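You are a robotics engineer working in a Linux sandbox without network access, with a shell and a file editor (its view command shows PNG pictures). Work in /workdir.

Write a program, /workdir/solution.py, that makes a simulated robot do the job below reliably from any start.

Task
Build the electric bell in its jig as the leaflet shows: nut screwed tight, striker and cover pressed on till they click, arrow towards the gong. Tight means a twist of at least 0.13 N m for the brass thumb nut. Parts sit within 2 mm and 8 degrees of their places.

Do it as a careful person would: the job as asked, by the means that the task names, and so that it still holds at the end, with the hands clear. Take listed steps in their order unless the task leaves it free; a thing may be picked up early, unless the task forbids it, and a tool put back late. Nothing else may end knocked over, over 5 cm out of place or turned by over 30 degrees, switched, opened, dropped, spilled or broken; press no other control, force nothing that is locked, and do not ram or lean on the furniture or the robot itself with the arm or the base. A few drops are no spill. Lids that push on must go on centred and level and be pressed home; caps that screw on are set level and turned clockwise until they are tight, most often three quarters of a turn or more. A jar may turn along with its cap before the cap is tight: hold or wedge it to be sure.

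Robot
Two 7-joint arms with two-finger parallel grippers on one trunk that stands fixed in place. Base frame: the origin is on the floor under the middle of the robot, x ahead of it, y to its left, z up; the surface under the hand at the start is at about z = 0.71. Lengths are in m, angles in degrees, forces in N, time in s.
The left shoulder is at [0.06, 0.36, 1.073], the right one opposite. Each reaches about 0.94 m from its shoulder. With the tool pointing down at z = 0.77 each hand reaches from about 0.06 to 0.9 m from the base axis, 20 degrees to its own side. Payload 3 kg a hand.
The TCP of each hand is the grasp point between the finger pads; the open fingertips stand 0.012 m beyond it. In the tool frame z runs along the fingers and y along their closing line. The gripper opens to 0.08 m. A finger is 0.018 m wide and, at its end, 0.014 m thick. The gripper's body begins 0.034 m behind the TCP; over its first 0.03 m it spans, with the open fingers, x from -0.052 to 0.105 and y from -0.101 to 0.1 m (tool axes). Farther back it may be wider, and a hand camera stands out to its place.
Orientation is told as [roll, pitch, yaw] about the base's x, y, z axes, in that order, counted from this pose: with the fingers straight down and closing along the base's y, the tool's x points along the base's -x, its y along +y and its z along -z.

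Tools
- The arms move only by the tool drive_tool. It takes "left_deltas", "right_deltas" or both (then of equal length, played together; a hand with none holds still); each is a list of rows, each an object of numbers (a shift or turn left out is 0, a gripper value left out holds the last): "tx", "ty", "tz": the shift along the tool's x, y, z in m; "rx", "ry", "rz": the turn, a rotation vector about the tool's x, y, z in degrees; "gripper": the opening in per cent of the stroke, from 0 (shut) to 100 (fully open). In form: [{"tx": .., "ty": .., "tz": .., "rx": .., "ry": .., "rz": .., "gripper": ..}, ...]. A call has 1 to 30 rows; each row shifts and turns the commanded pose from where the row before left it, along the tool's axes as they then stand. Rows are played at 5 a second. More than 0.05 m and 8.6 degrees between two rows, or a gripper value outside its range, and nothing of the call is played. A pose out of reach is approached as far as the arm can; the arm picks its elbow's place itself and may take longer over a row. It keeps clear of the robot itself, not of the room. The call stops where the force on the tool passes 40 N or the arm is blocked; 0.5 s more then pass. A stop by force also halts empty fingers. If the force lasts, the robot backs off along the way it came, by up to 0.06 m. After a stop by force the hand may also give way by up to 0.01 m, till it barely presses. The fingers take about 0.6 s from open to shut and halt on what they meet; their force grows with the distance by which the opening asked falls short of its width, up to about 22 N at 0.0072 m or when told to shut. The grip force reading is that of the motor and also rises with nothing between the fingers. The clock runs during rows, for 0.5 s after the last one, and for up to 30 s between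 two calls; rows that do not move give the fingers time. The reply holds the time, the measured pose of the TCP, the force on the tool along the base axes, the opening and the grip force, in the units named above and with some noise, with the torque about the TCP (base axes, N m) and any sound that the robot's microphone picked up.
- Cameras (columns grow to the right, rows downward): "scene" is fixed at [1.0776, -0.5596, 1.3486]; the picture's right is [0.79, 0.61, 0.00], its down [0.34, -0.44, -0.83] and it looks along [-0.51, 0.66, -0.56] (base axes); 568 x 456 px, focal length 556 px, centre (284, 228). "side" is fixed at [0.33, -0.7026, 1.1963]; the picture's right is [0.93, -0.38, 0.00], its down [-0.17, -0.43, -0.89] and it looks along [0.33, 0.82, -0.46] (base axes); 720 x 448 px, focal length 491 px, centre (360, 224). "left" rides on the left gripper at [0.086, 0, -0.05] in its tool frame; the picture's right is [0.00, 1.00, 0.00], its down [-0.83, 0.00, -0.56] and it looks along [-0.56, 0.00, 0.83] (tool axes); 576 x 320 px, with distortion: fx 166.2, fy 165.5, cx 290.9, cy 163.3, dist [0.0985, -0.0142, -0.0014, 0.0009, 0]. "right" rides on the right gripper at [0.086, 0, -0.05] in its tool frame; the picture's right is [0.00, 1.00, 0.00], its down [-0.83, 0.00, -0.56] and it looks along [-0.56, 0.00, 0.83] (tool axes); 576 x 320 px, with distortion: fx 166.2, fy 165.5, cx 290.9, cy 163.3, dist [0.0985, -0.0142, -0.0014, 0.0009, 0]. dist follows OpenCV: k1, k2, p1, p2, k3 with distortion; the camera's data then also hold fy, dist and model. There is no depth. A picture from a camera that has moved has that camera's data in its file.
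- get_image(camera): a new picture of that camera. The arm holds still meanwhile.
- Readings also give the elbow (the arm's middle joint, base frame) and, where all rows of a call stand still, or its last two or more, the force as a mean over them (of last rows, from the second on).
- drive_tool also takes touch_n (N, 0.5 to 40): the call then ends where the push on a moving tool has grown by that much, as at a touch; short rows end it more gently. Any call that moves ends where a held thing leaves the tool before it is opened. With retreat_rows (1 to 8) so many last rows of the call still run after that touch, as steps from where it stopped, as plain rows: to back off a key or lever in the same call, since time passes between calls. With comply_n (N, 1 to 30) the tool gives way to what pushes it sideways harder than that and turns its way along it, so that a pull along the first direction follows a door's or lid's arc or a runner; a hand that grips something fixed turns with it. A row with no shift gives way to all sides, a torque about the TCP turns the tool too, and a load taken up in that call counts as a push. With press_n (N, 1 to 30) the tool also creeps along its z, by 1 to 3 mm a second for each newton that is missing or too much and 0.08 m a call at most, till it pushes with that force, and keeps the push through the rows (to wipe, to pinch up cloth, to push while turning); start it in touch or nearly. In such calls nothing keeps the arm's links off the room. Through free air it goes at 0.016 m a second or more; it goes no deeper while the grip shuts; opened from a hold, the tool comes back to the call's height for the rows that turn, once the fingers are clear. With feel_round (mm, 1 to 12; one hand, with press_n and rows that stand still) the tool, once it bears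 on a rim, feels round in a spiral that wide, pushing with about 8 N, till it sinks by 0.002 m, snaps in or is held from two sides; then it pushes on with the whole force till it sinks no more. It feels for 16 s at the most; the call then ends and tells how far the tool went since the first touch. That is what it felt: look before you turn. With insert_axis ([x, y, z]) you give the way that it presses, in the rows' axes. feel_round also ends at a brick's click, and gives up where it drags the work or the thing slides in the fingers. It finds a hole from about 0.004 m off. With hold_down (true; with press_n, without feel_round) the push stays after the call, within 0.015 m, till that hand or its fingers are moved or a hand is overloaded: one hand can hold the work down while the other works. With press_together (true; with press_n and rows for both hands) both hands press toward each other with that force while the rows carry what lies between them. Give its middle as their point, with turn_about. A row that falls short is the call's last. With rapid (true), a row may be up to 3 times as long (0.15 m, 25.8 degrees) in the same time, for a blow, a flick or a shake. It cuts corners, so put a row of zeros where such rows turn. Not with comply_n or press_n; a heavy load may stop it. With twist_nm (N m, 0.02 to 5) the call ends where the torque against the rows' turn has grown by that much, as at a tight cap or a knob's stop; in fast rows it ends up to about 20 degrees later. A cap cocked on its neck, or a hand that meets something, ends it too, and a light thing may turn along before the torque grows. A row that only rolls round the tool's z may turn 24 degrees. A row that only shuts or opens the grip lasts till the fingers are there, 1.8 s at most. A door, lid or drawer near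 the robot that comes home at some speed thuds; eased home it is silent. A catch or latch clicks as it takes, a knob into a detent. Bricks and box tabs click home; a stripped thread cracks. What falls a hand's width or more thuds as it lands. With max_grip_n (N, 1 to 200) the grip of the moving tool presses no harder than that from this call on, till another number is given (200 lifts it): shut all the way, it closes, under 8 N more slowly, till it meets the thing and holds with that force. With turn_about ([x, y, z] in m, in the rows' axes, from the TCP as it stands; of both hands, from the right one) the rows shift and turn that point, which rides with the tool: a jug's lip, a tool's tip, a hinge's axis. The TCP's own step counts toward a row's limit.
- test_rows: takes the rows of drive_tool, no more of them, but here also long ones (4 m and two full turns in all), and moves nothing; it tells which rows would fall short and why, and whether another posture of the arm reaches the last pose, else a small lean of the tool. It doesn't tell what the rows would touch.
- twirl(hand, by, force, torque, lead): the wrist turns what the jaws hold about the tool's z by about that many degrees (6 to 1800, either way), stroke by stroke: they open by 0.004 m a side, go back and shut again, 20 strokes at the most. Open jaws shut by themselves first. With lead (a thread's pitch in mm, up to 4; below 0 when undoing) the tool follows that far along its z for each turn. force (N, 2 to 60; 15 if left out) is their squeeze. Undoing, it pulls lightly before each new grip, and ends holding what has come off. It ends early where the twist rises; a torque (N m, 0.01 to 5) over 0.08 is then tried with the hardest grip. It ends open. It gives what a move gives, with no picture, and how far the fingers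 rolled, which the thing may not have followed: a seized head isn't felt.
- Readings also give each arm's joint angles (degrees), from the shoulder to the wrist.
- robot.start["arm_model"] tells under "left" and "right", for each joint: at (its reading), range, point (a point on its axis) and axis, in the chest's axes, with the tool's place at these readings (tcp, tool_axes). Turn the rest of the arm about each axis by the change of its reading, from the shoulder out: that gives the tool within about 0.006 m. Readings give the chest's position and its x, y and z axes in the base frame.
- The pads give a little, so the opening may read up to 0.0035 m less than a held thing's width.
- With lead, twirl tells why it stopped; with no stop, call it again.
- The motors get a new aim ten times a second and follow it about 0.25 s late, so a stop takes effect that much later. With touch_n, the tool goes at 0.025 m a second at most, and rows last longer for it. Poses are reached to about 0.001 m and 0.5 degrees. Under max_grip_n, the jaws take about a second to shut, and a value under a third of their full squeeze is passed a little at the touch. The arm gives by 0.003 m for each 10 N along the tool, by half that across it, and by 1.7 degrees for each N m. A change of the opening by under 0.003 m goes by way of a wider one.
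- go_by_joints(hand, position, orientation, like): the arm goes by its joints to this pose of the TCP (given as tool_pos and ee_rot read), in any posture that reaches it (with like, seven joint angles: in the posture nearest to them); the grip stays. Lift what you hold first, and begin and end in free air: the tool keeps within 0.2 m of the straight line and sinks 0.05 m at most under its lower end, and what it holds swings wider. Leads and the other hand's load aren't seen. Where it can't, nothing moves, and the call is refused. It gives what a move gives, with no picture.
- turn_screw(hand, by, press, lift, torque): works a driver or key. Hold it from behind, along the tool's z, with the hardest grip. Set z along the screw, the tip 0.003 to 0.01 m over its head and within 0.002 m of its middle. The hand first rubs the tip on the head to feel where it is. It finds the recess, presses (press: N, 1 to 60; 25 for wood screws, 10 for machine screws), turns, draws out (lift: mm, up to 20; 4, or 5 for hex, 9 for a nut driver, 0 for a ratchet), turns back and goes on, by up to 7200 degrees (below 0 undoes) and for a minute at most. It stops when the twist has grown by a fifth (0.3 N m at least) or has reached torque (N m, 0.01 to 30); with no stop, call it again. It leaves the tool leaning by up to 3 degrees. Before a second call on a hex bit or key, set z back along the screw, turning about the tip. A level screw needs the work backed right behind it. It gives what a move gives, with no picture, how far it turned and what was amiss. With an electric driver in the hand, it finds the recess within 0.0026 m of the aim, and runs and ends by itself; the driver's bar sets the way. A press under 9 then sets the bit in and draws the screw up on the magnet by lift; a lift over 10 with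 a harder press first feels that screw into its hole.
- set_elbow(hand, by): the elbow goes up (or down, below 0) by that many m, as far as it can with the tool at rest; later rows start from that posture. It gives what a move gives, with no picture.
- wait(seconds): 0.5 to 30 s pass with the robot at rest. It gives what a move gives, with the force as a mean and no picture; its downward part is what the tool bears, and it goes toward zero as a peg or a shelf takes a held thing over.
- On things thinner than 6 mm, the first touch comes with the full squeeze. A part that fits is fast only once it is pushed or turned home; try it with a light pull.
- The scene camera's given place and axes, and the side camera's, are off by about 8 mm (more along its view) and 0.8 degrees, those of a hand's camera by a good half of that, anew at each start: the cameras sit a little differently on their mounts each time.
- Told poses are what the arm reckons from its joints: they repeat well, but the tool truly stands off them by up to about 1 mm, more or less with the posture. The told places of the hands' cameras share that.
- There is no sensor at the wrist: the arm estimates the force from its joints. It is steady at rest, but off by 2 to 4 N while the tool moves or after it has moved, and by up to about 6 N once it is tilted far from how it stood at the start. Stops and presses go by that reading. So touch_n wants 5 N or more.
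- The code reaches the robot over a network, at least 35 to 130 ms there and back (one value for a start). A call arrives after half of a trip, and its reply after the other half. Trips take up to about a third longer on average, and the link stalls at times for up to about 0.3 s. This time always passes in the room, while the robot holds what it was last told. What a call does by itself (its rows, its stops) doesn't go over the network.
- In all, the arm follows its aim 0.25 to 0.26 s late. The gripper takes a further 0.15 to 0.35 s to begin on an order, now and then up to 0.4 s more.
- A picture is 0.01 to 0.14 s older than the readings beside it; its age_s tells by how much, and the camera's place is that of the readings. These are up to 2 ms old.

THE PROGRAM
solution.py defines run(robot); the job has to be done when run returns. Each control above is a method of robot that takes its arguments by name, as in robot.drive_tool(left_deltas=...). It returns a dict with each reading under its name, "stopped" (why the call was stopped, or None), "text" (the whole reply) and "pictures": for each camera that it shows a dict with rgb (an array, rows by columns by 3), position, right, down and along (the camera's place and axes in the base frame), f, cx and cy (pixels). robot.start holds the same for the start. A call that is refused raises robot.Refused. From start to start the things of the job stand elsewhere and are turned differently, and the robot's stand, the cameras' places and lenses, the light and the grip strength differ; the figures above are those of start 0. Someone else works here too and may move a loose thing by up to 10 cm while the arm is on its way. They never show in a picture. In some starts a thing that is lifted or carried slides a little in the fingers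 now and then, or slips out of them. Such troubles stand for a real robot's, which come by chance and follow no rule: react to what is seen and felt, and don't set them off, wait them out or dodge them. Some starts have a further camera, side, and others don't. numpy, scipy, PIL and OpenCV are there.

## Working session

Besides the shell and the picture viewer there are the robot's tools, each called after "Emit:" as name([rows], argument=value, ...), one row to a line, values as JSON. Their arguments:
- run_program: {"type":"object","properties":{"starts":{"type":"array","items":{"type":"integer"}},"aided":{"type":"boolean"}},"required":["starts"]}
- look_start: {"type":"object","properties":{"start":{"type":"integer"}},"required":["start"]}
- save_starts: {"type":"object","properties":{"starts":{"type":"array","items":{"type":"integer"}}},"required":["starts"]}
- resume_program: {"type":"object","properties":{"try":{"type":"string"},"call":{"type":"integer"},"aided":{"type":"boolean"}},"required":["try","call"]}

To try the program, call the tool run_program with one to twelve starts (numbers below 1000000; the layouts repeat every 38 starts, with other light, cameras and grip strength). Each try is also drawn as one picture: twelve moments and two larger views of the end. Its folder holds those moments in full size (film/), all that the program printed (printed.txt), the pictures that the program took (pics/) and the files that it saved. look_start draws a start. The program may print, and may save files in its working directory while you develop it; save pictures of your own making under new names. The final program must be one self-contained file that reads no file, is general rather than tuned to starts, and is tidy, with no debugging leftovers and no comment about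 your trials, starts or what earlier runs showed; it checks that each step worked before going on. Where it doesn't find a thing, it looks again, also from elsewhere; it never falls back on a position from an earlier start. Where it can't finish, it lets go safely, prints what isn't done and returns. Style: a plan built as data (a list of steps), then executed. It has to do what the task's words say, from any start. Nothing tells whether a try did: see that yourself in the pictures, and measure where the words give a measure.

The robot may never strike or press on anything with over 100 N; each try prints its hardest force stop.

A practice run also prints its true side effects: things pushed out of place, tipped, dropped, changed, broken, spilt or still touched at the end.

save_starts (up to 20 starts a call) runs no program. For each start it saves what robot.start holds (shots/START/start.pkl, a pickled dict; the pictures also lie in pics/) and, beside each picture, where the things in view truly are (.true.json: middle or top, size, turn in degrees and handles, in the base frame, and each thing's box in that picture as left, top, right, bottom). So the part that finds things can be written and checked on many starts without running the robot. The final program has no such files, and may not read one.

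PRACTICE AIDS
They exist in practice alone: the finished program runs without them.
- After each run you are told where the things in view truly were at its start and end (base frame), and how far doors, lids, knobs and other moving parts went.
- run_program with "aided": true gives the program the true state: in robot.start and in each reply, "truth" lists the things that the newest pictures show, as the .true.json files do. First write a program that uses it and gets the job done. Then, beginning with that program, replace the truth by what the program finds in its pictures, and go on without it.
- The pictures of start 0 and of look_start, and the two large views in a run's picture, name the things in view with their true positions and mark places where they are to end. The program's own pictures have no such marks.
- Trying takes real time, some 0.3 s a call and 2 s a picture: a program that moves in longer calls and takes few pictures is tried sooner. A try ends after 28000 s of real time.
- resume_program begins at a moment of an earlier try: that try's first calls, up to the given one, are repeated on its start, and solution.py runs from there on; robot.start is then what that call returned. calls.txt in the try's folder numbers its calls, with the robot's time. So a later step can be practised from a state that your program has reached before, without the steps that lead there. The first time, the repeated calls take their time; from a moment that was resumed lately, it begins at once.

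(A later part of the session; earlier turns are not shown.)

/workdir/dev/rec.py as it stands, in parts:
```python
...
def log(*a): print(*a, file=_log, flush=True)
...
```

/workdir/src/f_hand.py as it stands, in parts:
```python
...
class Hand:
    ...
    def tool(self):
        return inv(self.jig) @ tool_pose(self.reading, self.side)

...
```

View /workdir/runs/011_start1/film.png

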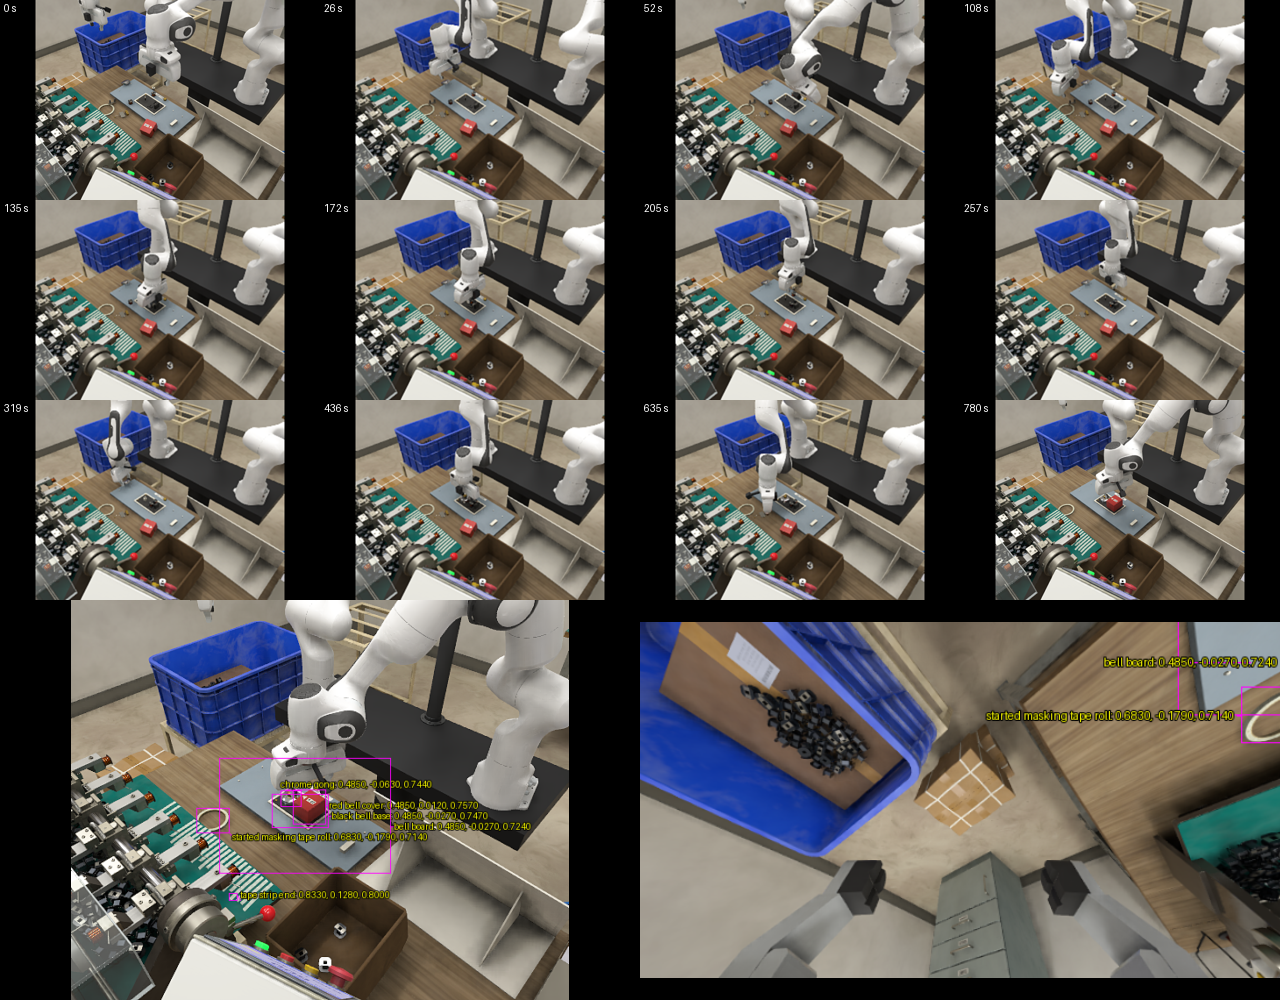

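```bash
cd /workdir && cat > dev/lg.sh <<'P'
#!/bin/bash
# lg.sh run from-pattern [to-pattern]
sed -n "/$2/,/${3:-ZZZZ}/p" /workdir/runs/$1/log.txt | grep -v '^  view\| g80  ->\|^left_\|^right_\|^time\|^chest\|joints allow.*XX' | sed -E 's/(left|right) joints allow a turn about the tool.s z of: \[[^]]*\]( \| )?//; s/the force on the tool changed by as much as was asked.*/TOUCH/; s/ +/ /g' | cut -c1-${W:-330}
P
chmod +x dev/lg.sh; dev/lg.sh 011_start1 '#222' | grep -v 'n1 g- ->'; echo ======; dev/lg.sh 011_start29 'STEP nut' 'STEP striker' | grep -v 'n1 g- ->'; echo =====;  dev/lg.sh 011_start2 'STEP nut' 'STEP striker' | grep 'twirl\|insert\|check'
```

```text
 #222 t436 r twirl n0 g- {'by': 720, 'force': 20, 'torque': 0.2, 'lead': 1} -> [36.7 -0.01 45.02] F[-1. 0. -1.] w30.9 gf0 fingers rolled: 720.0 | strokes: 6
fingers rolled: 720.0
strokes: 6
 #225 t489 r twirl n0 g- {'by': 720, 'force': 20, 'torque': 0.2, 'lead': 1} -> [36.2 -0.51 43.12] F[-1. -2. -0.] w30.9 gf0 fingers rolled: 720.0 | strokes: 6
fingers rolled: 720.0
strokes: 6
 #228 t541 r twirl n0 g- {'by': 720, 'force': 20, 'torque': 0.2, 'lead': 1} -> [36.1 -0.41 42.22] F[-1. -2. -2.] w30.9 gf0 fingers rolled: 720.0 | strokes: 6
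fingers rolled: 720.0
strokes: 6
 #231 t602 r twirl n0 g- {'by': 720, 'force': 20, 'torque': 0.2, 'lead': 1} -> [36.1 -0.61 43.52] F[-2. -1. -1.] w30.6 gf0 fingers rolled: 720.0 | strokes: 6
fingers rolled: 720.0
strokes: 6
 #234 t605 r drive n1 g27 -> [36.1 -0.61 43.52] F[-2. -0. -1.] w27.6 gf0 
 #235 t606 r drive n5 g- -> [34.47 -0.13 78.92] F[-1. 0. -3.] w27.6 gf0 
 check [36.36 -0.68 28.28] [-1.91 -0.4 0.41] 0.4964195867318072
STEP striker [ 58.83 165.7 -8.2 ] 8.393453594752028
 grip right 0.33750000000000036 180 0 0.0 14.0 [ 0. -0. 14.8] at [ 59.31 165.25 -8.37] 8.483038915989859 1.7615061183522056
 #248 t635 r drive n30 g- -> [ 45.31 128.37 48.02] F[-1. -1. -1.] w80.1 gf0 
 #249 t636 r drive n3 g- -> [ 44.91 125.18 44.91] F[-2. -1. -1.] w80.1 gf0 
 last look [ 59.38 165.15 -8.32] 0.6702758260693245
 #252 t638 r drive n2 g46 -> [ 45.53 128.39 25.72] F[-2. -0. -0.] w45.9 gf0 
 #253 t641 r drive n9 g- {'touch_n': 7} -> [ 47.25 131.6 1.02] F[-2. -1. -2.] w45.9 gf0 
 #254 t642 r drive n1 g0 -> [ 47.25 131.7 1.02] F[-2. -0. -1.] w31.8 gf29 
 #255 t644 r drive n4 g- -> [ 47.33 131.38 30.22] F[-2. -2. -2.] w31.8 gf29 
 #256 t648 r drive n15 g- -> [-56.23 -0.18 82.24] F[-0. -1. -1.] w31.8 gf29 
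 #257 t649 r drive n3 g- -> [-56.02 -0.07 63.54] F[-1. -1. -2.] w31.8 gf29 
 hover jig [0.87 0.16 0.5 ] [-0.15 -0.03 0.03] 0.6093276641700054 part [0.13 0.18 0.03] [ 0.05 1.22 -0.11] 0.6442819569483083
 #264 t656 r drive n9 g- {'touch_n': 8} -> [-56.11 0.54 53.14] F[-4. -2. 4.] w31.8 gf29 heard: snap
 inserted, left 0.7015561060297841 None
 #265 t658 r drive n1 g39 -> [-56.01 0.44 53.14] F[-2. 0. -1.] w38.7 gf0 
 #266 t659 r drive n5 g- -> [-56.14 0.11 85.94] F[-2. -1. -3.] w38.7 gf0 
 #267 t661 r drive n1 g0 -> [-56.14 0.21 86.04] F[-2. -1. -3.] w0.0 gf23 
 #268 t662 r drive n2 g- -> [-56.12 -0.28 71.64] F[-2. 0. -2.] w0.0 gf23 
 #269 t664 r drive n13 g- {'touch_n': 6} -> [-56.42 -0.47 62.64] F[-2. -0. 0.] w0.0 gf23 stopped in row 11 (right hand): TOUCH
 #270 t666 r drive n6 g- {'press_n': 10} -> [-56.42 -0.47 62.54] F[-5. -4. 9.] w0.0 gf22 
 press 10 1.090416247308596
 #271 t668 r drive n6 g- {'press_n': 15} -> [-56.52 -0.47 62.54] F[-6. -6. 16.] w0.0 gf22 
 press 15 1.0903299601601901
 #272 t670 r drive n6 g- {'press_n': 20} -> [-56.62 -0.37 62.44] F[-9. -7. 22.] w0.0 gf23 
 press 20 0.9903119523994945
 #273 t672 r drive n6 g- {'press_n': 25} -> [-56.72 -0.27 62.44] F[-9. -8. 25.] w0.0 gf22 
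 press 25 0.9902938841423037
 #274 t674 r drive n6 g- {'press_n': 30} -> [-56.72 -0.27 62.44] F[-9. -8. 31.] w0.0 gf23 
 press 30 0.9902938841423037
 #275 t675 r drive n5 g- -> [-56.24 -0.29 88.44] F[-2. -1. -3.] w0.0 gf23 
 check [-56.25 0.12 38.65] [-0.18 0.61 0.32] 0.6850450320896843
STEP cover [-137.45 140.4 17. ] 13.149897706551782
 #282 t691 r drive n24 g- -> [ 592.22 -189.64 362.67] F[-3. -0. -1.] w80.1 gf0 
 grip left 1.83 270 0 0.0 14.0 [ 0. 0. 47.5] at [-137.84 140.56 17.04] 13.358191656621688 2.6664894893538635
 #289 t712 l drive n20 g- -> [-143.57 157.81 82.19] F[-1. 3. 1.] w80.1 gf0 
 last look [-137.8 140.62 17. ] 0.70519271783018
 #292 t715 l drive n3 g72 -> [-142.58 152.45 62.98] F[ 0. 3. -0.] w72.0 gf0 
 #293 t718 l drive n9 g- {'touch_n': 7} -> [-141.58 146.9 38.57] F[2. 1. 0.] w72.0 gf0 
 #294 t719 l drive n1 g0 -> [-141.58 147. 38.67] F[ 2. 1. -0.] w57.6 gf29 
 #295 t721 l drive n4 g- -> [-140.87 146.54 68.26] F[ 1. 1. -2.] w57.6 gf29 
 #296 t728 l drive n30 g- -> [-42.36 5.17 116.33] F[1. 3. 1.] w57.6 gf29 
 #298 t730 l drive n3 g- -> [-38.56 0.11 98.51] F[0. 1. 0.] w57.6 gf29 
 hover jig [-0.32 -0.41 0.27] [ 0.15 -0.07 -0.01] 0.7913559693000485 part [0.16 0.36 0.73] [-0. 0.4 -0.06] 0.41413511012226295
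 #305 t741 l drive n30 g- {'touch_n': 8} -> [-37.18 -2.31 61.71] F[0. 0. 1.] w57.6 gf29 
 #306 t743 l drive n9 g- {'touch_n': 8} -> [-37.08 -2.31 60.91] F[-0. 1. 2.] w57.6 gf30 stopped in row 5 (left hand): TOUCH
 inserted, left 7.170189056760769 stopped in row 5 (left hand): TOUCH
 #309 t748 l drive n3 g- {'press_n': 12, 'feel_round': 3} -> [-39.78 -2.4 54.81] F[-1. 1. 0.] w57.6 gf29 the left tool went since the first touch: [-0.0002, 0.0031, -0.0058] | heard: snap | stopped in row 3 (left hand): it sank and bears again, or is held from two sides; the commanded pose is now the measured one
 felt, left 1.0712708720171307 [-2.08 0.38]
 #310 t750 l drive n1 g65 -> [-39.78 -2.5 54.91] F[-1. 1. -1.] w64.5 gf0 
 #311 t752 l drive n5 g- -> [-40.26 -2.77 89.41] F[ 1. 1. -1.] w64.5 gf0 
 #312 t753 l drive n1 g0 -> [-40.26 -2.77 89.41] F[ 1. 2. -1.] w0.0 gf21 
 #313 t756 l drive n12 g- -> [-39.67 -0.24 76.61] F[ 1. 2. -0.] w0.0 gf21 
 #314 t759 l drive n14 g- {'touch_n': 6} -> [-39.08 -0.12 67.91] F[2. 2. 0.] w0.0 gf21 stopped in row 13 (left hand): TOUCH
 #315 t761 l drive n6 g- {'press_n': 10} -> [-38.88 -0.02 67.71] F[-1. 4. 10.] w0.0 gf21 
 press 10 0.864032923678252
 #316 t763 l drive n6 g- {'press_n': 15} -> [-38.68 0.18 67.71] F[-2. 5. 15.] w0.0 gf21 
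 press 15 0.8643506480259759
 #317 t765 l drive n6 g- {'press_n': 20} -> [-38.58 0.38 67.61] F[-2. 5. 19.] w0.0 gf20 
 press 20 0.7647157899616843
 #318 t767 l drive n6 g- {'press_n': 25} -> [-38.48 0.88 67.72] F[-4. 7. 26.] w0.0 gf22 
 press 25 0.8656986540187575
 #319 t769 l drive n6 g- {'press_n': 30} -> [-38.38 0.88 67.62] F[-5. 8. 32.] w0.0 gf21 
 press 30 0.765651683296511
 #320 t770 l drive n5 g- -> [-40.46 -0.38 94.11] F[1. 1. 1.] w0.0 gf21 
 check [-39.49 -0.36 9.13] [0.42 0.13 0.56] 0.7455869789629396
======
STEP nut [241.23 -82.12 7.09] 0.008573687762790504
 grip right 2.467937414732087 75 0 0.0 14.0 [-0. -0. 13.65] at [241.46 -81.98 6.9 ] 0.00249121348083634 1.8857457341806962
 #165 t301 r drive n24 g- -> [241.75 -82.28 57.81] F[ 0. -0. -1.] w80.0 gf0 
 last look [241.55 -82.03 6.93] 0.38845244990988415
 #168 t304 r drive n2 g34 -> [241.66 -82.85 38.11] F[ 0. 0. -1.] w33.9 gf0 
 #169 t306 r drive n9 g- {'touch_n': 7} -> [241.87 -82.32 13.01] F[ 0. -1. -0.] w33.9 gf0 
 #173 t310 r drive n1 g0 -> [241.67 -82.42 13.41] F[ 0. 0. -1.] w19.1 gf38 
 #174 t311 r drive n4 g- -> [241.36 -82.66 43.01] F[ 1. -0. -4.] w19.1 gf39 
 #175 t315 r drive n15 g- -> [35.91 -0.12 71.51] F[-0. 1. -2.] w19.1 gf38 
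 #176 t316 r drive n3 g- -> [36.02 -0.09 54.31] F[-1. -0. -1.] w19.1 gf38 
 hover jig [ 0.34 -0. 0.33] [-0.01 0.17 0.09] 0.7529476564216272 part [0.19 0.93 0.42] [-0.34 -0.32 0. ] 0.4669939905126386
 #183 t322 r drive n13 g- {'touch_n': 8} -> [36.03 0.22 46.51] F[ 1. -0. -1.] w19.1 gf38 stopped in row 10 (right hand): TOUCH
 inserted, left 5.761303529863646 stopped in row 10 (right hand): TOUCH
 #186 t373 r twirl n0 g- {'by': 720, 'force': 20, 'torque': 0.2, 'lead': 1} -> [36.73 -0.28 45.51] F[ 1. -0. -1.] w31.3 gf0 fingers rolled: 720.0 | strokes: 6
fingers rolled: 720.0
strokes: 6
 #189 t424 r twirl n0 g- {'by': 720, 'force': 20, 'torque': 0.2, 'lead': 1} -> [36.83 -0.68 45.41] F[ 1. -0. -2.] w31.0 gf0 fingers rolled: 720.0 | strokes: 6
fingers rolled: 720.0
strokes: 6
 #192 t475 r twirl n0 g- {'by': 720, 'force': 20, 'torque': 0.2, 'lead': 1} -> [36.83 -0.38 44.71] F[ 1. -0. -1.] w31.0 gf0 fingers rolled: 720.0 | strokes: 6
fingers rolled: 720.0
strokes: 6
 #195 t536 r twirl n0 g- {'by': 720, 'force': 20, 'torque': 0.2, 'lead': 1} -> [34.73 -1.08 44.81] F[ 0. -0. -1.] w30.4 gf0 fingers rolled: 710.0 | strokes: 8
fingers rolled: 710.0
strokes: 8
 #198 t538 r drive n1 g27 -> [34.63 -1.08 44.81] F[ 0. 0. -1.] w27.3 gf0 
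 #199 t539 r drive n5 g- -> [36.31 -0.73 80.11] F[-0. 1. -2.] w27.3 gf0 
 check [35.63 -0.63 27.3 ] [-0.87 3.78 0.34] 0.43578729214391776
STEP striker [-43.02 -98.91 1.03] 1.7372933491224416
=====
 inserted, left 6.386808006882831 stopped in row 10 (right hand): TOUCH
 #193 t392 r twirl n0 g- {'by': 720, 'force': 20, 'torque': 0.2, 'lead': 1} -> [36.91 -0.38 46.98] F[-1. -1. -2.] w31.1 gf0 fingers rolled: 720.0 | strokes: 6
 #196 t445 r twirl n0 g- {'by': 720, 'force': 20, 'torque': 0.2, 'lead': 1} -> [37.22 -0.87 43.78] F[-1. -0. -1.] w31.1 gf0 fingers rolled: 720.0 | strokes: 6
 #199 t498 r twirl n0 g- {'by': 720, 'force': 20, 'torque': 0.2, 'lead': 1} -> [37.42 -0.77 42.88] F[-2. -1. -1.] w30.1 gf0 fingers rolled: 720.0 | strokes: 6
 #202 t523 r twirl n0 g- {'by': 720, 'force': 20, 'torque': 0.2, 'lead': 1} -> [36.52 -0.57 43.18] F[-3. -1. -1.] w31.1 gf0 fingers rolled: 62.0 | strokes: 3 | stopped: the twist at the wrist rose to the torque asked for
 check [36.19 -0.91 28.5 ] [-2.09 -1.25 -1.57] 0.5655425326337552
```

```bash
cd /workdir && ls . src dev runs && wc -l src/*.py dev/x5.py
```

```text
.:
dev
pics
runs
shots
solution.py
src
start0
tab.py
tab.txt

dev:
boot.py
both.sh
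build.sh
cal21.pkl
camvar.py
col.pkl
data.py
f_base.py
f_coil.py
f_rest.py
gt.pkl
lg.sh
lib.py
mkgt.py
mont.py
old
pfit.py
rec.py
t10.py
t11.py
t12.py
t13.py
t14.py
t15.py
t16.py
t17.py
t18.py
t19.py
t20.py
t21.py
t22.py
t23.py
t24.py
t5.py
t6.py
t7.py
t8.py
t9.py
truth.py
x3.py
x4.py
x5.py
xlib.py

runs:
002_start1
004_start0
005_start2
006_start21
007_start0
008_start0
009_start13
009_start5
009_start6
009_start8
010_start0
010_start11
010_start14
010_start17
010_start18
010_start19
010_start25
010_start29
010_start33
010_start37
010_start7
010_start9
011_start1
011_start2
011_start29

src:
a_geo.py
b_kit.py
c_kin.py
d_view.py
e_map.py
f_hand.py
g_find.py
h_grip.py
i_bench.py
  213 src/a_geo.py
   74 src/b_kit.py
   67 src/c_kin.py
  182 src/d_view.py
   63 src/e_map.py
  140 src/f_hand.py
  281 src/g_find.py
  108 src/h_grip.py
  122 src/i_bench.py
   94 dev/x5.py
 1344 total
```

```bash
cd /workdir && cat src/a_geo.py src/b_kit.py
```

```text
import cv2
import numpy as np
from scipy.spatial import ConvexHull
from scipy.spatial.transform import Rotation

EX, EY, EZ = np.eye(3)


# ---------------------------------------------------------------- poses (4 x 4 matrices, mm and degrees)

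def pose(at=(0, 0, 0), turn=(0, 0, 0)):
    """A pose from a place and either a rotation vector or a rotation matrix."""
    turn = np.asarray(turn, float)
    out = np.eye(4)
    out[:3, :3] = turn if turn.ndim == 2 else cv2.Rodrigues(np.radians(turn))[0]
    out[:3, 3] = at
    return out


def spin(degrees):
    return pose(turn=(0, 0, degrees))


def inv(p):
    return pose(-p[:3, :3].T @ p[:3, 3], p[:3, :3].T)


def carry(p, points):
    """Points moved by a pose, or by each of a stack of poses."""
    points = np.asarray(points, float)
    if p.ndim == 2:
        return points @ p[:3, :3].T + p[:3, 3]
    return points @ p[:, :3, :3].transpose(0, 2, 1) + p[:, None, :3, 3]


def shifted(p, by):
    return pose(by) @ p


def nudged(p, step, about):
    """A pose after a small shift and turn (six numbers) about a point."""
    return pose(about + step[:3], step[3:]) @ shifted(p, -about)


def rotvec(p):
    return Rotation.from_matrix(p[:3, :3]).as_rotvec(degrees=True)


def norm(v):
    return np.linalg.norm(v, axis=-1)


def unit(v):
    v = np.asarray(v, float)
    return v / np.maximum(norm(v), 1e-9)[..., None]


def angle(a, b):
    return np.degrees(np.arccos(np.clip(unit(a) @ unit(b), -1, 1)))


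def apart(a, b):
    """Distance and angle between two poses."""
    return norm(a[:3, 3] - b[:3, 3]), norm(rotvec(inv(a) @ b))


def sphere(count):
    """Directions spread evenly all round."""
    k = np.arange(count) + 0.5
    z, turn = 1 - 2 * k / count, np.pi * (1 + 5 ** 0.5) * k
    return np.c_[np.sqrt(1 - z * z) * np.cos(turn), np.sqrt(1 - z * z) * np.sin(turn), z]


def stack(places, turns):
    """Poses from places and rotation vectors."""
    out = np.tile(np.eye(4), (len(places), 1, 1))
    out[:, :3, :3], out[:, :3, 3] = Rotation.from_rotvec(turns, degrees=True).as_matrix(), places
    return out


def swing(a, b):
    """The least turn that takes direction a to direction b."""
    axis = np.cross(a, b)
    if norm(axis) < 1e-6:
        axis = np.cross(a, [0.6, 0.8, 0.01])
    return pose(turn=unit(axis) * angle(a, b))


# ---------------------------------------------------------------- shapes made of convex solids

STANDS_OUT = {'print': 1, 'plate': 1, 'hole': -1, 'pad': -1}      # always lighter, or darker, than their surround


class Solid:
    """The convex hull of some corners, of one material."""

    def __init__(self, material, corners):
        self.material = material
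        self.corners = np.asarray(corners, float)
        self.hull = ConvexHull(self.corners)
        self.planes = np.unique(self.hull.equations.round(5), axis=0)
        self.middle = self.corners.mean(0)
        self.radius = norm(self.corners - self.middle).max()

    def moved(self, p):
        return Solid(self.material, carry(p, self.corners))

    def gap(self, points):
        """How far the points lie outside (a lower bound), below 0 inside."""
        return (points @ self.planes[:, :3].T + self.planes[:, 3]).max(-1)

    def blocks(self, points, eye):
        """Which of the points this solid hides from the eye."""
        here = points @ self.planes[:, :3].T + self.planes[:, 3] + 0.02
        there = self.planes[:, :3] @ eye + self.planes[:, 3] + 0.02
        with np.errstate(divide='ignore', invalid='ignore'):
            cross = here / (here - there)
        enter = np.where(here > 0, np.where(there < 0, cross, 2), 0).max(1)
        leave = np.where((there > 0) & (here <= 0), cross, 1).min(1)
        return enter < leave

    def reach(self, eye, rays):
        """How many lengths of each ray it is from the eye to this solid; infinite where the ray misses it."""
        out, to = np.full(len(rays), np.inf, np.float32), self.middle - eye
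        near = np.flatnonzero(to @ to - (rays @ to.astype(np.float32)) ** 2 < self.radius ** 2)
        rates = self.planes[:, :3].astype(np.float32) @ rays[near].T + np.float32(1e-9)
        cross = -(self.planes[:, :3] @ eye + self.planes[:, 3]).astype(np.float32)[:, None] / rates
        enter, leave = np.where(rates < 0, cross, 0).max(0), np.where(rates > 0, cross, np.inf).min(0)
        out[near] = np.where((0 < enter) & (enter < leave), enter, np.inf)
        return out


def box(material, xs, ys, zs):
    return Solid(material, [(x, y, z) for x in xs for y in ys for z in zs])


def lathe(material, profile, at=(0, 0), sides=24):
    """A round solid about a vertical axis, from (radius, height) pairs."""
    turns = np.arange(sides) * 2 * np.pi / sides
    return Solid(material, [(at[0] + r * np.cos(t), at[1] + r * np.sin(t), z) for r, z in profile for t in turns])


def prism(material, outline, zs):
    return Solid(material, [(x, y, z) for x, y in outline for z in zs])


def mirrored(solid):
    """A solid and its mirror image in y."""
    return [solid, Solid(solid.material, solid.corners * (1, -1, 1))]


def skin(solids, spacing):
    """Points spread evenly over the outside of some solids, with their normals and materials."""
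    chance = np.random.default_rng(0)
    points, normals, materials = [], [], []
    for solid in solids:
        faces = solid.corners[solid.hull.simplices]
        areas = norm(np.cross(faces[:, 1] - faces[:, 0], faces[:, 2] - faces[:, 0])) / 2
        count = max(4, round(areas.sum() / spacing ** 2))
        picks = np.searchsorted(np.cumsum(areas), (np.arange(count) + 0.5) / count * areas.sum())
        points.append((faces[picks] * chance.dirichlet((1, 1, 1), count)[:, :, None]).sum(1))
        normals.append(solid.hull.equations[picks, :3])
        materials += [solid.material] * count
    points, normals = np.vstack(points), np.vstack(normals)
    outside = np.min([s.gap(points + 0.01 * normals) for s in solids], 0) > 0
    return points[outside], normals[outside], np.array(materials)[outside]


def hidden(solids, points, eye):
    out = np.zeros(len(points), bool)
    rays = unit(points - eye)
    for solid in solids:
        to = solid.middle - eye
        near = ~out & (to @ to - (rays @ to) ** 2 < solid.radius ** 2)
        if near.any():
            out[near] = solid.blocks(points[near], eye)
    return out


class Shape:
    """Solids, with points spread along their edges."""

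    def __init__(self, solids, spacing=1.2):
        self.solids = solids
        rows = []
        for solid in solids:
            hull = solid.hull
            thick = -solid.gap(solid.middle) > 0.1
            for face, others in enumerate(hull.neighbors):
                for k, other in enumerate(others):
                    first, second = hull.equations[[face, other], :3]
                    if other < face or first @ second > 0.9999:
                        continue
                    a, b = solid.corners[np.delete(hull.simplices[face], k)]
                    count = max(1, round(norm(b - a) / spacing))
                    rest = np.r_[(b - a) / count, first, second, thick and first @ second < 0.78,
                                 STANDS_OUT.get(solid.material, 0)]
                    rows += [np.r_[a + (b - a) * (i + 0.5) / count, rest] for i in range(count)]
        rows = np.array(rows)
        rows = rows[np.min([s.gap(rows[:, :3]) for s in solids], 0) > -0.02]
        self.points, self.steps, self.first, self.second = np.split(rows[:, :12], 4, axis=1)
        self.sharp, self.sign = rows[:, 12] > 0, rows[:, 13]
        self.corners = np.vstack([s.corners for s in solids])
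        self.middle = (self.corners.min(0) + self.corners.max(0)) / 2
        self.radius = norm(self.corners - self.middle).max()

    def edges(self, eye):
        """Numbers of the edge points that show from an eye, and which of these are outline rather than crease."""
        to = eye - self.points
        a, b = (to * self.first).sum(1) > 0, (to * self.second).sum(1) > 0
        ids = np.flatnonzero((a != b) | (a & b & self.sharp))
        ids = ids[~hidden(self.solids, self.points[ids], eye)]
        return ids, (a != b)[ids]
# ---------------------------------------------------------------- the kit, the bench and the hand
# The jig's frame has its origin under the middle of the bell's base, on top of the board;
# x runs towards the gong, y away from the robot. A part's frame lies parallel to it once the part is built in.

BENCH_Z = -15
STUD_X, YOKE_X, PILLAR_X, COVER_X = 36, -29.3, -56.3, -39.3
TIP = 11.85


def rounded(a, b, r):
    return [(i * (a - r + r * np.cos(t)), j * (b - r + r * np.sin(t)))
            for i in (1, -1) for j in (1, -1) for t in np.radians([0, 22.5, 45, 67.5, 90])]


def dot(material, radius, z, at=(0, 0)):
    return lathe(material, [(radius, z), (radius, z + (0.06 if z else -0.06))], at, 16)


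def rim(material, outer, inner, zs):
    """A rectangular frame, as four mitred bars."""
    (a, b), (c, d) = outer, inner
    return (mirrored(prism(material, [(-a, b), (a, b), (c, d), (-c, d)], zs))
            + [prism(material, [(s * a, -b), (s * a, b), (s * c, d), (s * c, -d)], zs) for s in (1, -1)])


BENCH = [box('wood', (-700, 480), (-135, 700), (BENCH_Z - 30, BENCH_Z))]
BOARD = [box('board', (-250, 250), (-100, 100), (BENCH_Z, 0))]
FITTINGS = (rim('white', (83.8, 48.8), (76.7, 41.6), (0, 6.6))
            + [box('white', (-45, 45), (-95, -81), (0, 0.1)), box('white', (-209, -193), (-1.3, 41.9), (0, 12.7))]
            + [lathe('steel', [(3, 0), (3, 2), (1.5, 4)], at, 8) for at in ((-203, -52), (-136, -52), (224, -52), (224, 45))])
PILLAR = [box('black', (PILLAR_X - 5.7, PILLAR_X + 5.7), (-15.7, 15.7), (8, 38))]
BASE = ([box('black', (-75, 75), (-40, 40), (0, 8)),
         lathe('steel', [(3.7, 8), (3.7, 26)], (STUD_X, 0), 12), lathe('steel', [(2.5, 26), (2.5, 37.5)], (STUD_X, 0), 12)]
        + PILLAR + mirrored(lathe('steel', [(1.8, 38), (1.8, 44.5)], (PILLAR_X, 9), 12))
        + mirrored(lathe('brass', [(3.5, 8), (3.5, 11)], (66.2, 31.1), 12))
        + mirrored(box('black', (YOKE_X - 8.4, YOKE_X + 8.4), (10, 25.5), (8, 12))))
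FURNITURE = [box('card', (-97, 97), (-120, 120), (0, 142)).moved(pose((-383, 268, BENCH_Z), (0, 0, 4))),
             box('machine', (-270, 300), (250, 700), (BENCH_Z, 80)),
             box('machine', (-340, 300), (335, 700), (BENCH_Z, 245)),
             box('machine', (-700, -300), (345, 700), (BENCH_Z, 480)),
             box('machine', (-340, 300), (520, 700), (BENCH_Z, 480))]
LEAFLET = [box('plate', (-210, 210), (-96, 96.5), (0, 1.7)),
           Solid('card', [(x, y, z) for x in (-210, 210) for y, z in ((-96, 3), (-93, 2), (46, 265), (49, 263))]),
           Solid('card', [(x, y, z) for x in (-127, 127) for y, z in ((-92, 2), (95, 2), (15, 200))])]
LANDMARKS = Shape(rim('print', (83.8, 48.8), (76.9, 41.55), (6.5, 6.6)) + [box('board', (-250, 250), (-100, 100), (-0.1, 0))], 3)

YOKE = ([box('steel', (-5.8, 5.8), (-22.85, 22.85), (0, 7.8))]
        + mirrored(Solid('iron', [(i * r, 15 + j * r, z) for i in (1, -1) for j in (1, -1)
                                  for r, z in ((3.5, 7.8), (3.5, 27), (2.3, 29))])))
FLANGE = [(i * x, j * y) for i in (1, -1) for j in (1, -1) for x, y in ((12.4, 2), (12.1, 6), (9.8, 9.8), (5.9, 11.9))]
COIL = [prism('flange', FLANGE, (0, 1)), prism('flange', FLANGE, (18, 19)), lathe('copper', [(9.3, 1), (9.3, 18)]),
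        box('label', (-12, 12), (-5.6, 5.6), (19, 19.04)),
        box('hole', (-3.65, 3.65), (-3.65, 3.65), (19.04, 19.1)), box('hole', (-3.65, 3.65), (-3.65, 3.65), (-0.06, 0))]
SPACER = [lathe('white', [(8.9, 0), (8.9, 18)]), dot('bore', 4.2, 0), dot('bore', 4.2, 18)]
GONG = [lathe('mirror', [(28.9, 0), (28.9, 5), (27.4, 12.7)], sides=36),
        lathe('chrome', [(27.3, 12.7), (25.3, 14.4), (17, 15.9), (10, 16.7), (5, 17)], sides=36), dot('hole', 4, 17)]
NUT = [lathe('brass', [(10, 0), (10, 11.3), (7.6, 13.8)]), dot('hole', 3.1, 0)]
STRIKER = ([box('brass', (-5.9, 5.9), (-15.9, 15.9), (0, 11.6)), box('steel', (5.9, 15.4), (-7, 7), (1.9, 2.3)),
            box('steel', (15.4, 39.2), (-21, 21), (2, 3.4)), box('steel', (39.2, 71), (-0.6, 0.6), (2.6, 3.8)),
            lathe('brass', [(3.2 * np.cos(t), 3.2 * np.sin(t) - 7.6) for t in np.radians([-72, -36, 0, 36, 72])], (70.9, 0), 12)]
           + mirrored(dot('hole', 2.35, 11.6, (0, 9))) + mirrored(dot('hole', 2.35, 0, (0, 9))))
COVER = [box('red', (-28.9, 28.9), (-34.5, 34.5), (0, 46.9)), box('print', (-21.1, 5.2), (-6.7, 6.7), (46.9, 46.96)),
         prism('print', [(11.9, 8.5), (11.9, -8.5), (24.5, 0)], (46.9, 46.96)), box('slot', (28.9, 28.96), (-3.6, 3.6), (0, 36.8))]
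TAPE = [prism('tape', [(r * np.cos(t), r * np.sin(t)) for r in (38, 46) for t in np.radians([a, a + 15])], (0, 8))
        for a in range(0, 360, 15)]

PALM = [Solid('hand', [(i * x, j * y, z) for i in (1, -1) for j in (1, -1)
                       for x, y, z in ((15, 92, -34), (20, 101, -45), (24, 101, -110), (32, 30, -75), (32, 30, -110))]),
        box('hand', (-52, -30), (-16, 16), (-84, -41)),
        Solid('hand', [(x, y, z) for y in (-17, 17) for x, z in ((86, -41), (109, -64), (87, -86), (65, -58), (28, -95))]),
        lathe('hand', [(46, -95), (46, -160)], sides=12), box('hand', (-55, 55), (-95, 95), (-150, -110))]
FINGER = [box('hand', (-9, 9), (0, 14.5), (-6.5, TIP)),
          Solid('hand', [(i * x, y, z) for i in (1, -1) for x, y, z in ((9, 9, -6.5), (9, 17, -6.5), (11, 10, -34), (11, 27, -34))])]
PADS = Shape(mirrored(box('pad', (-9.4, 9.4), (40.4, 49.1), (-5.8, 8.5))))
```

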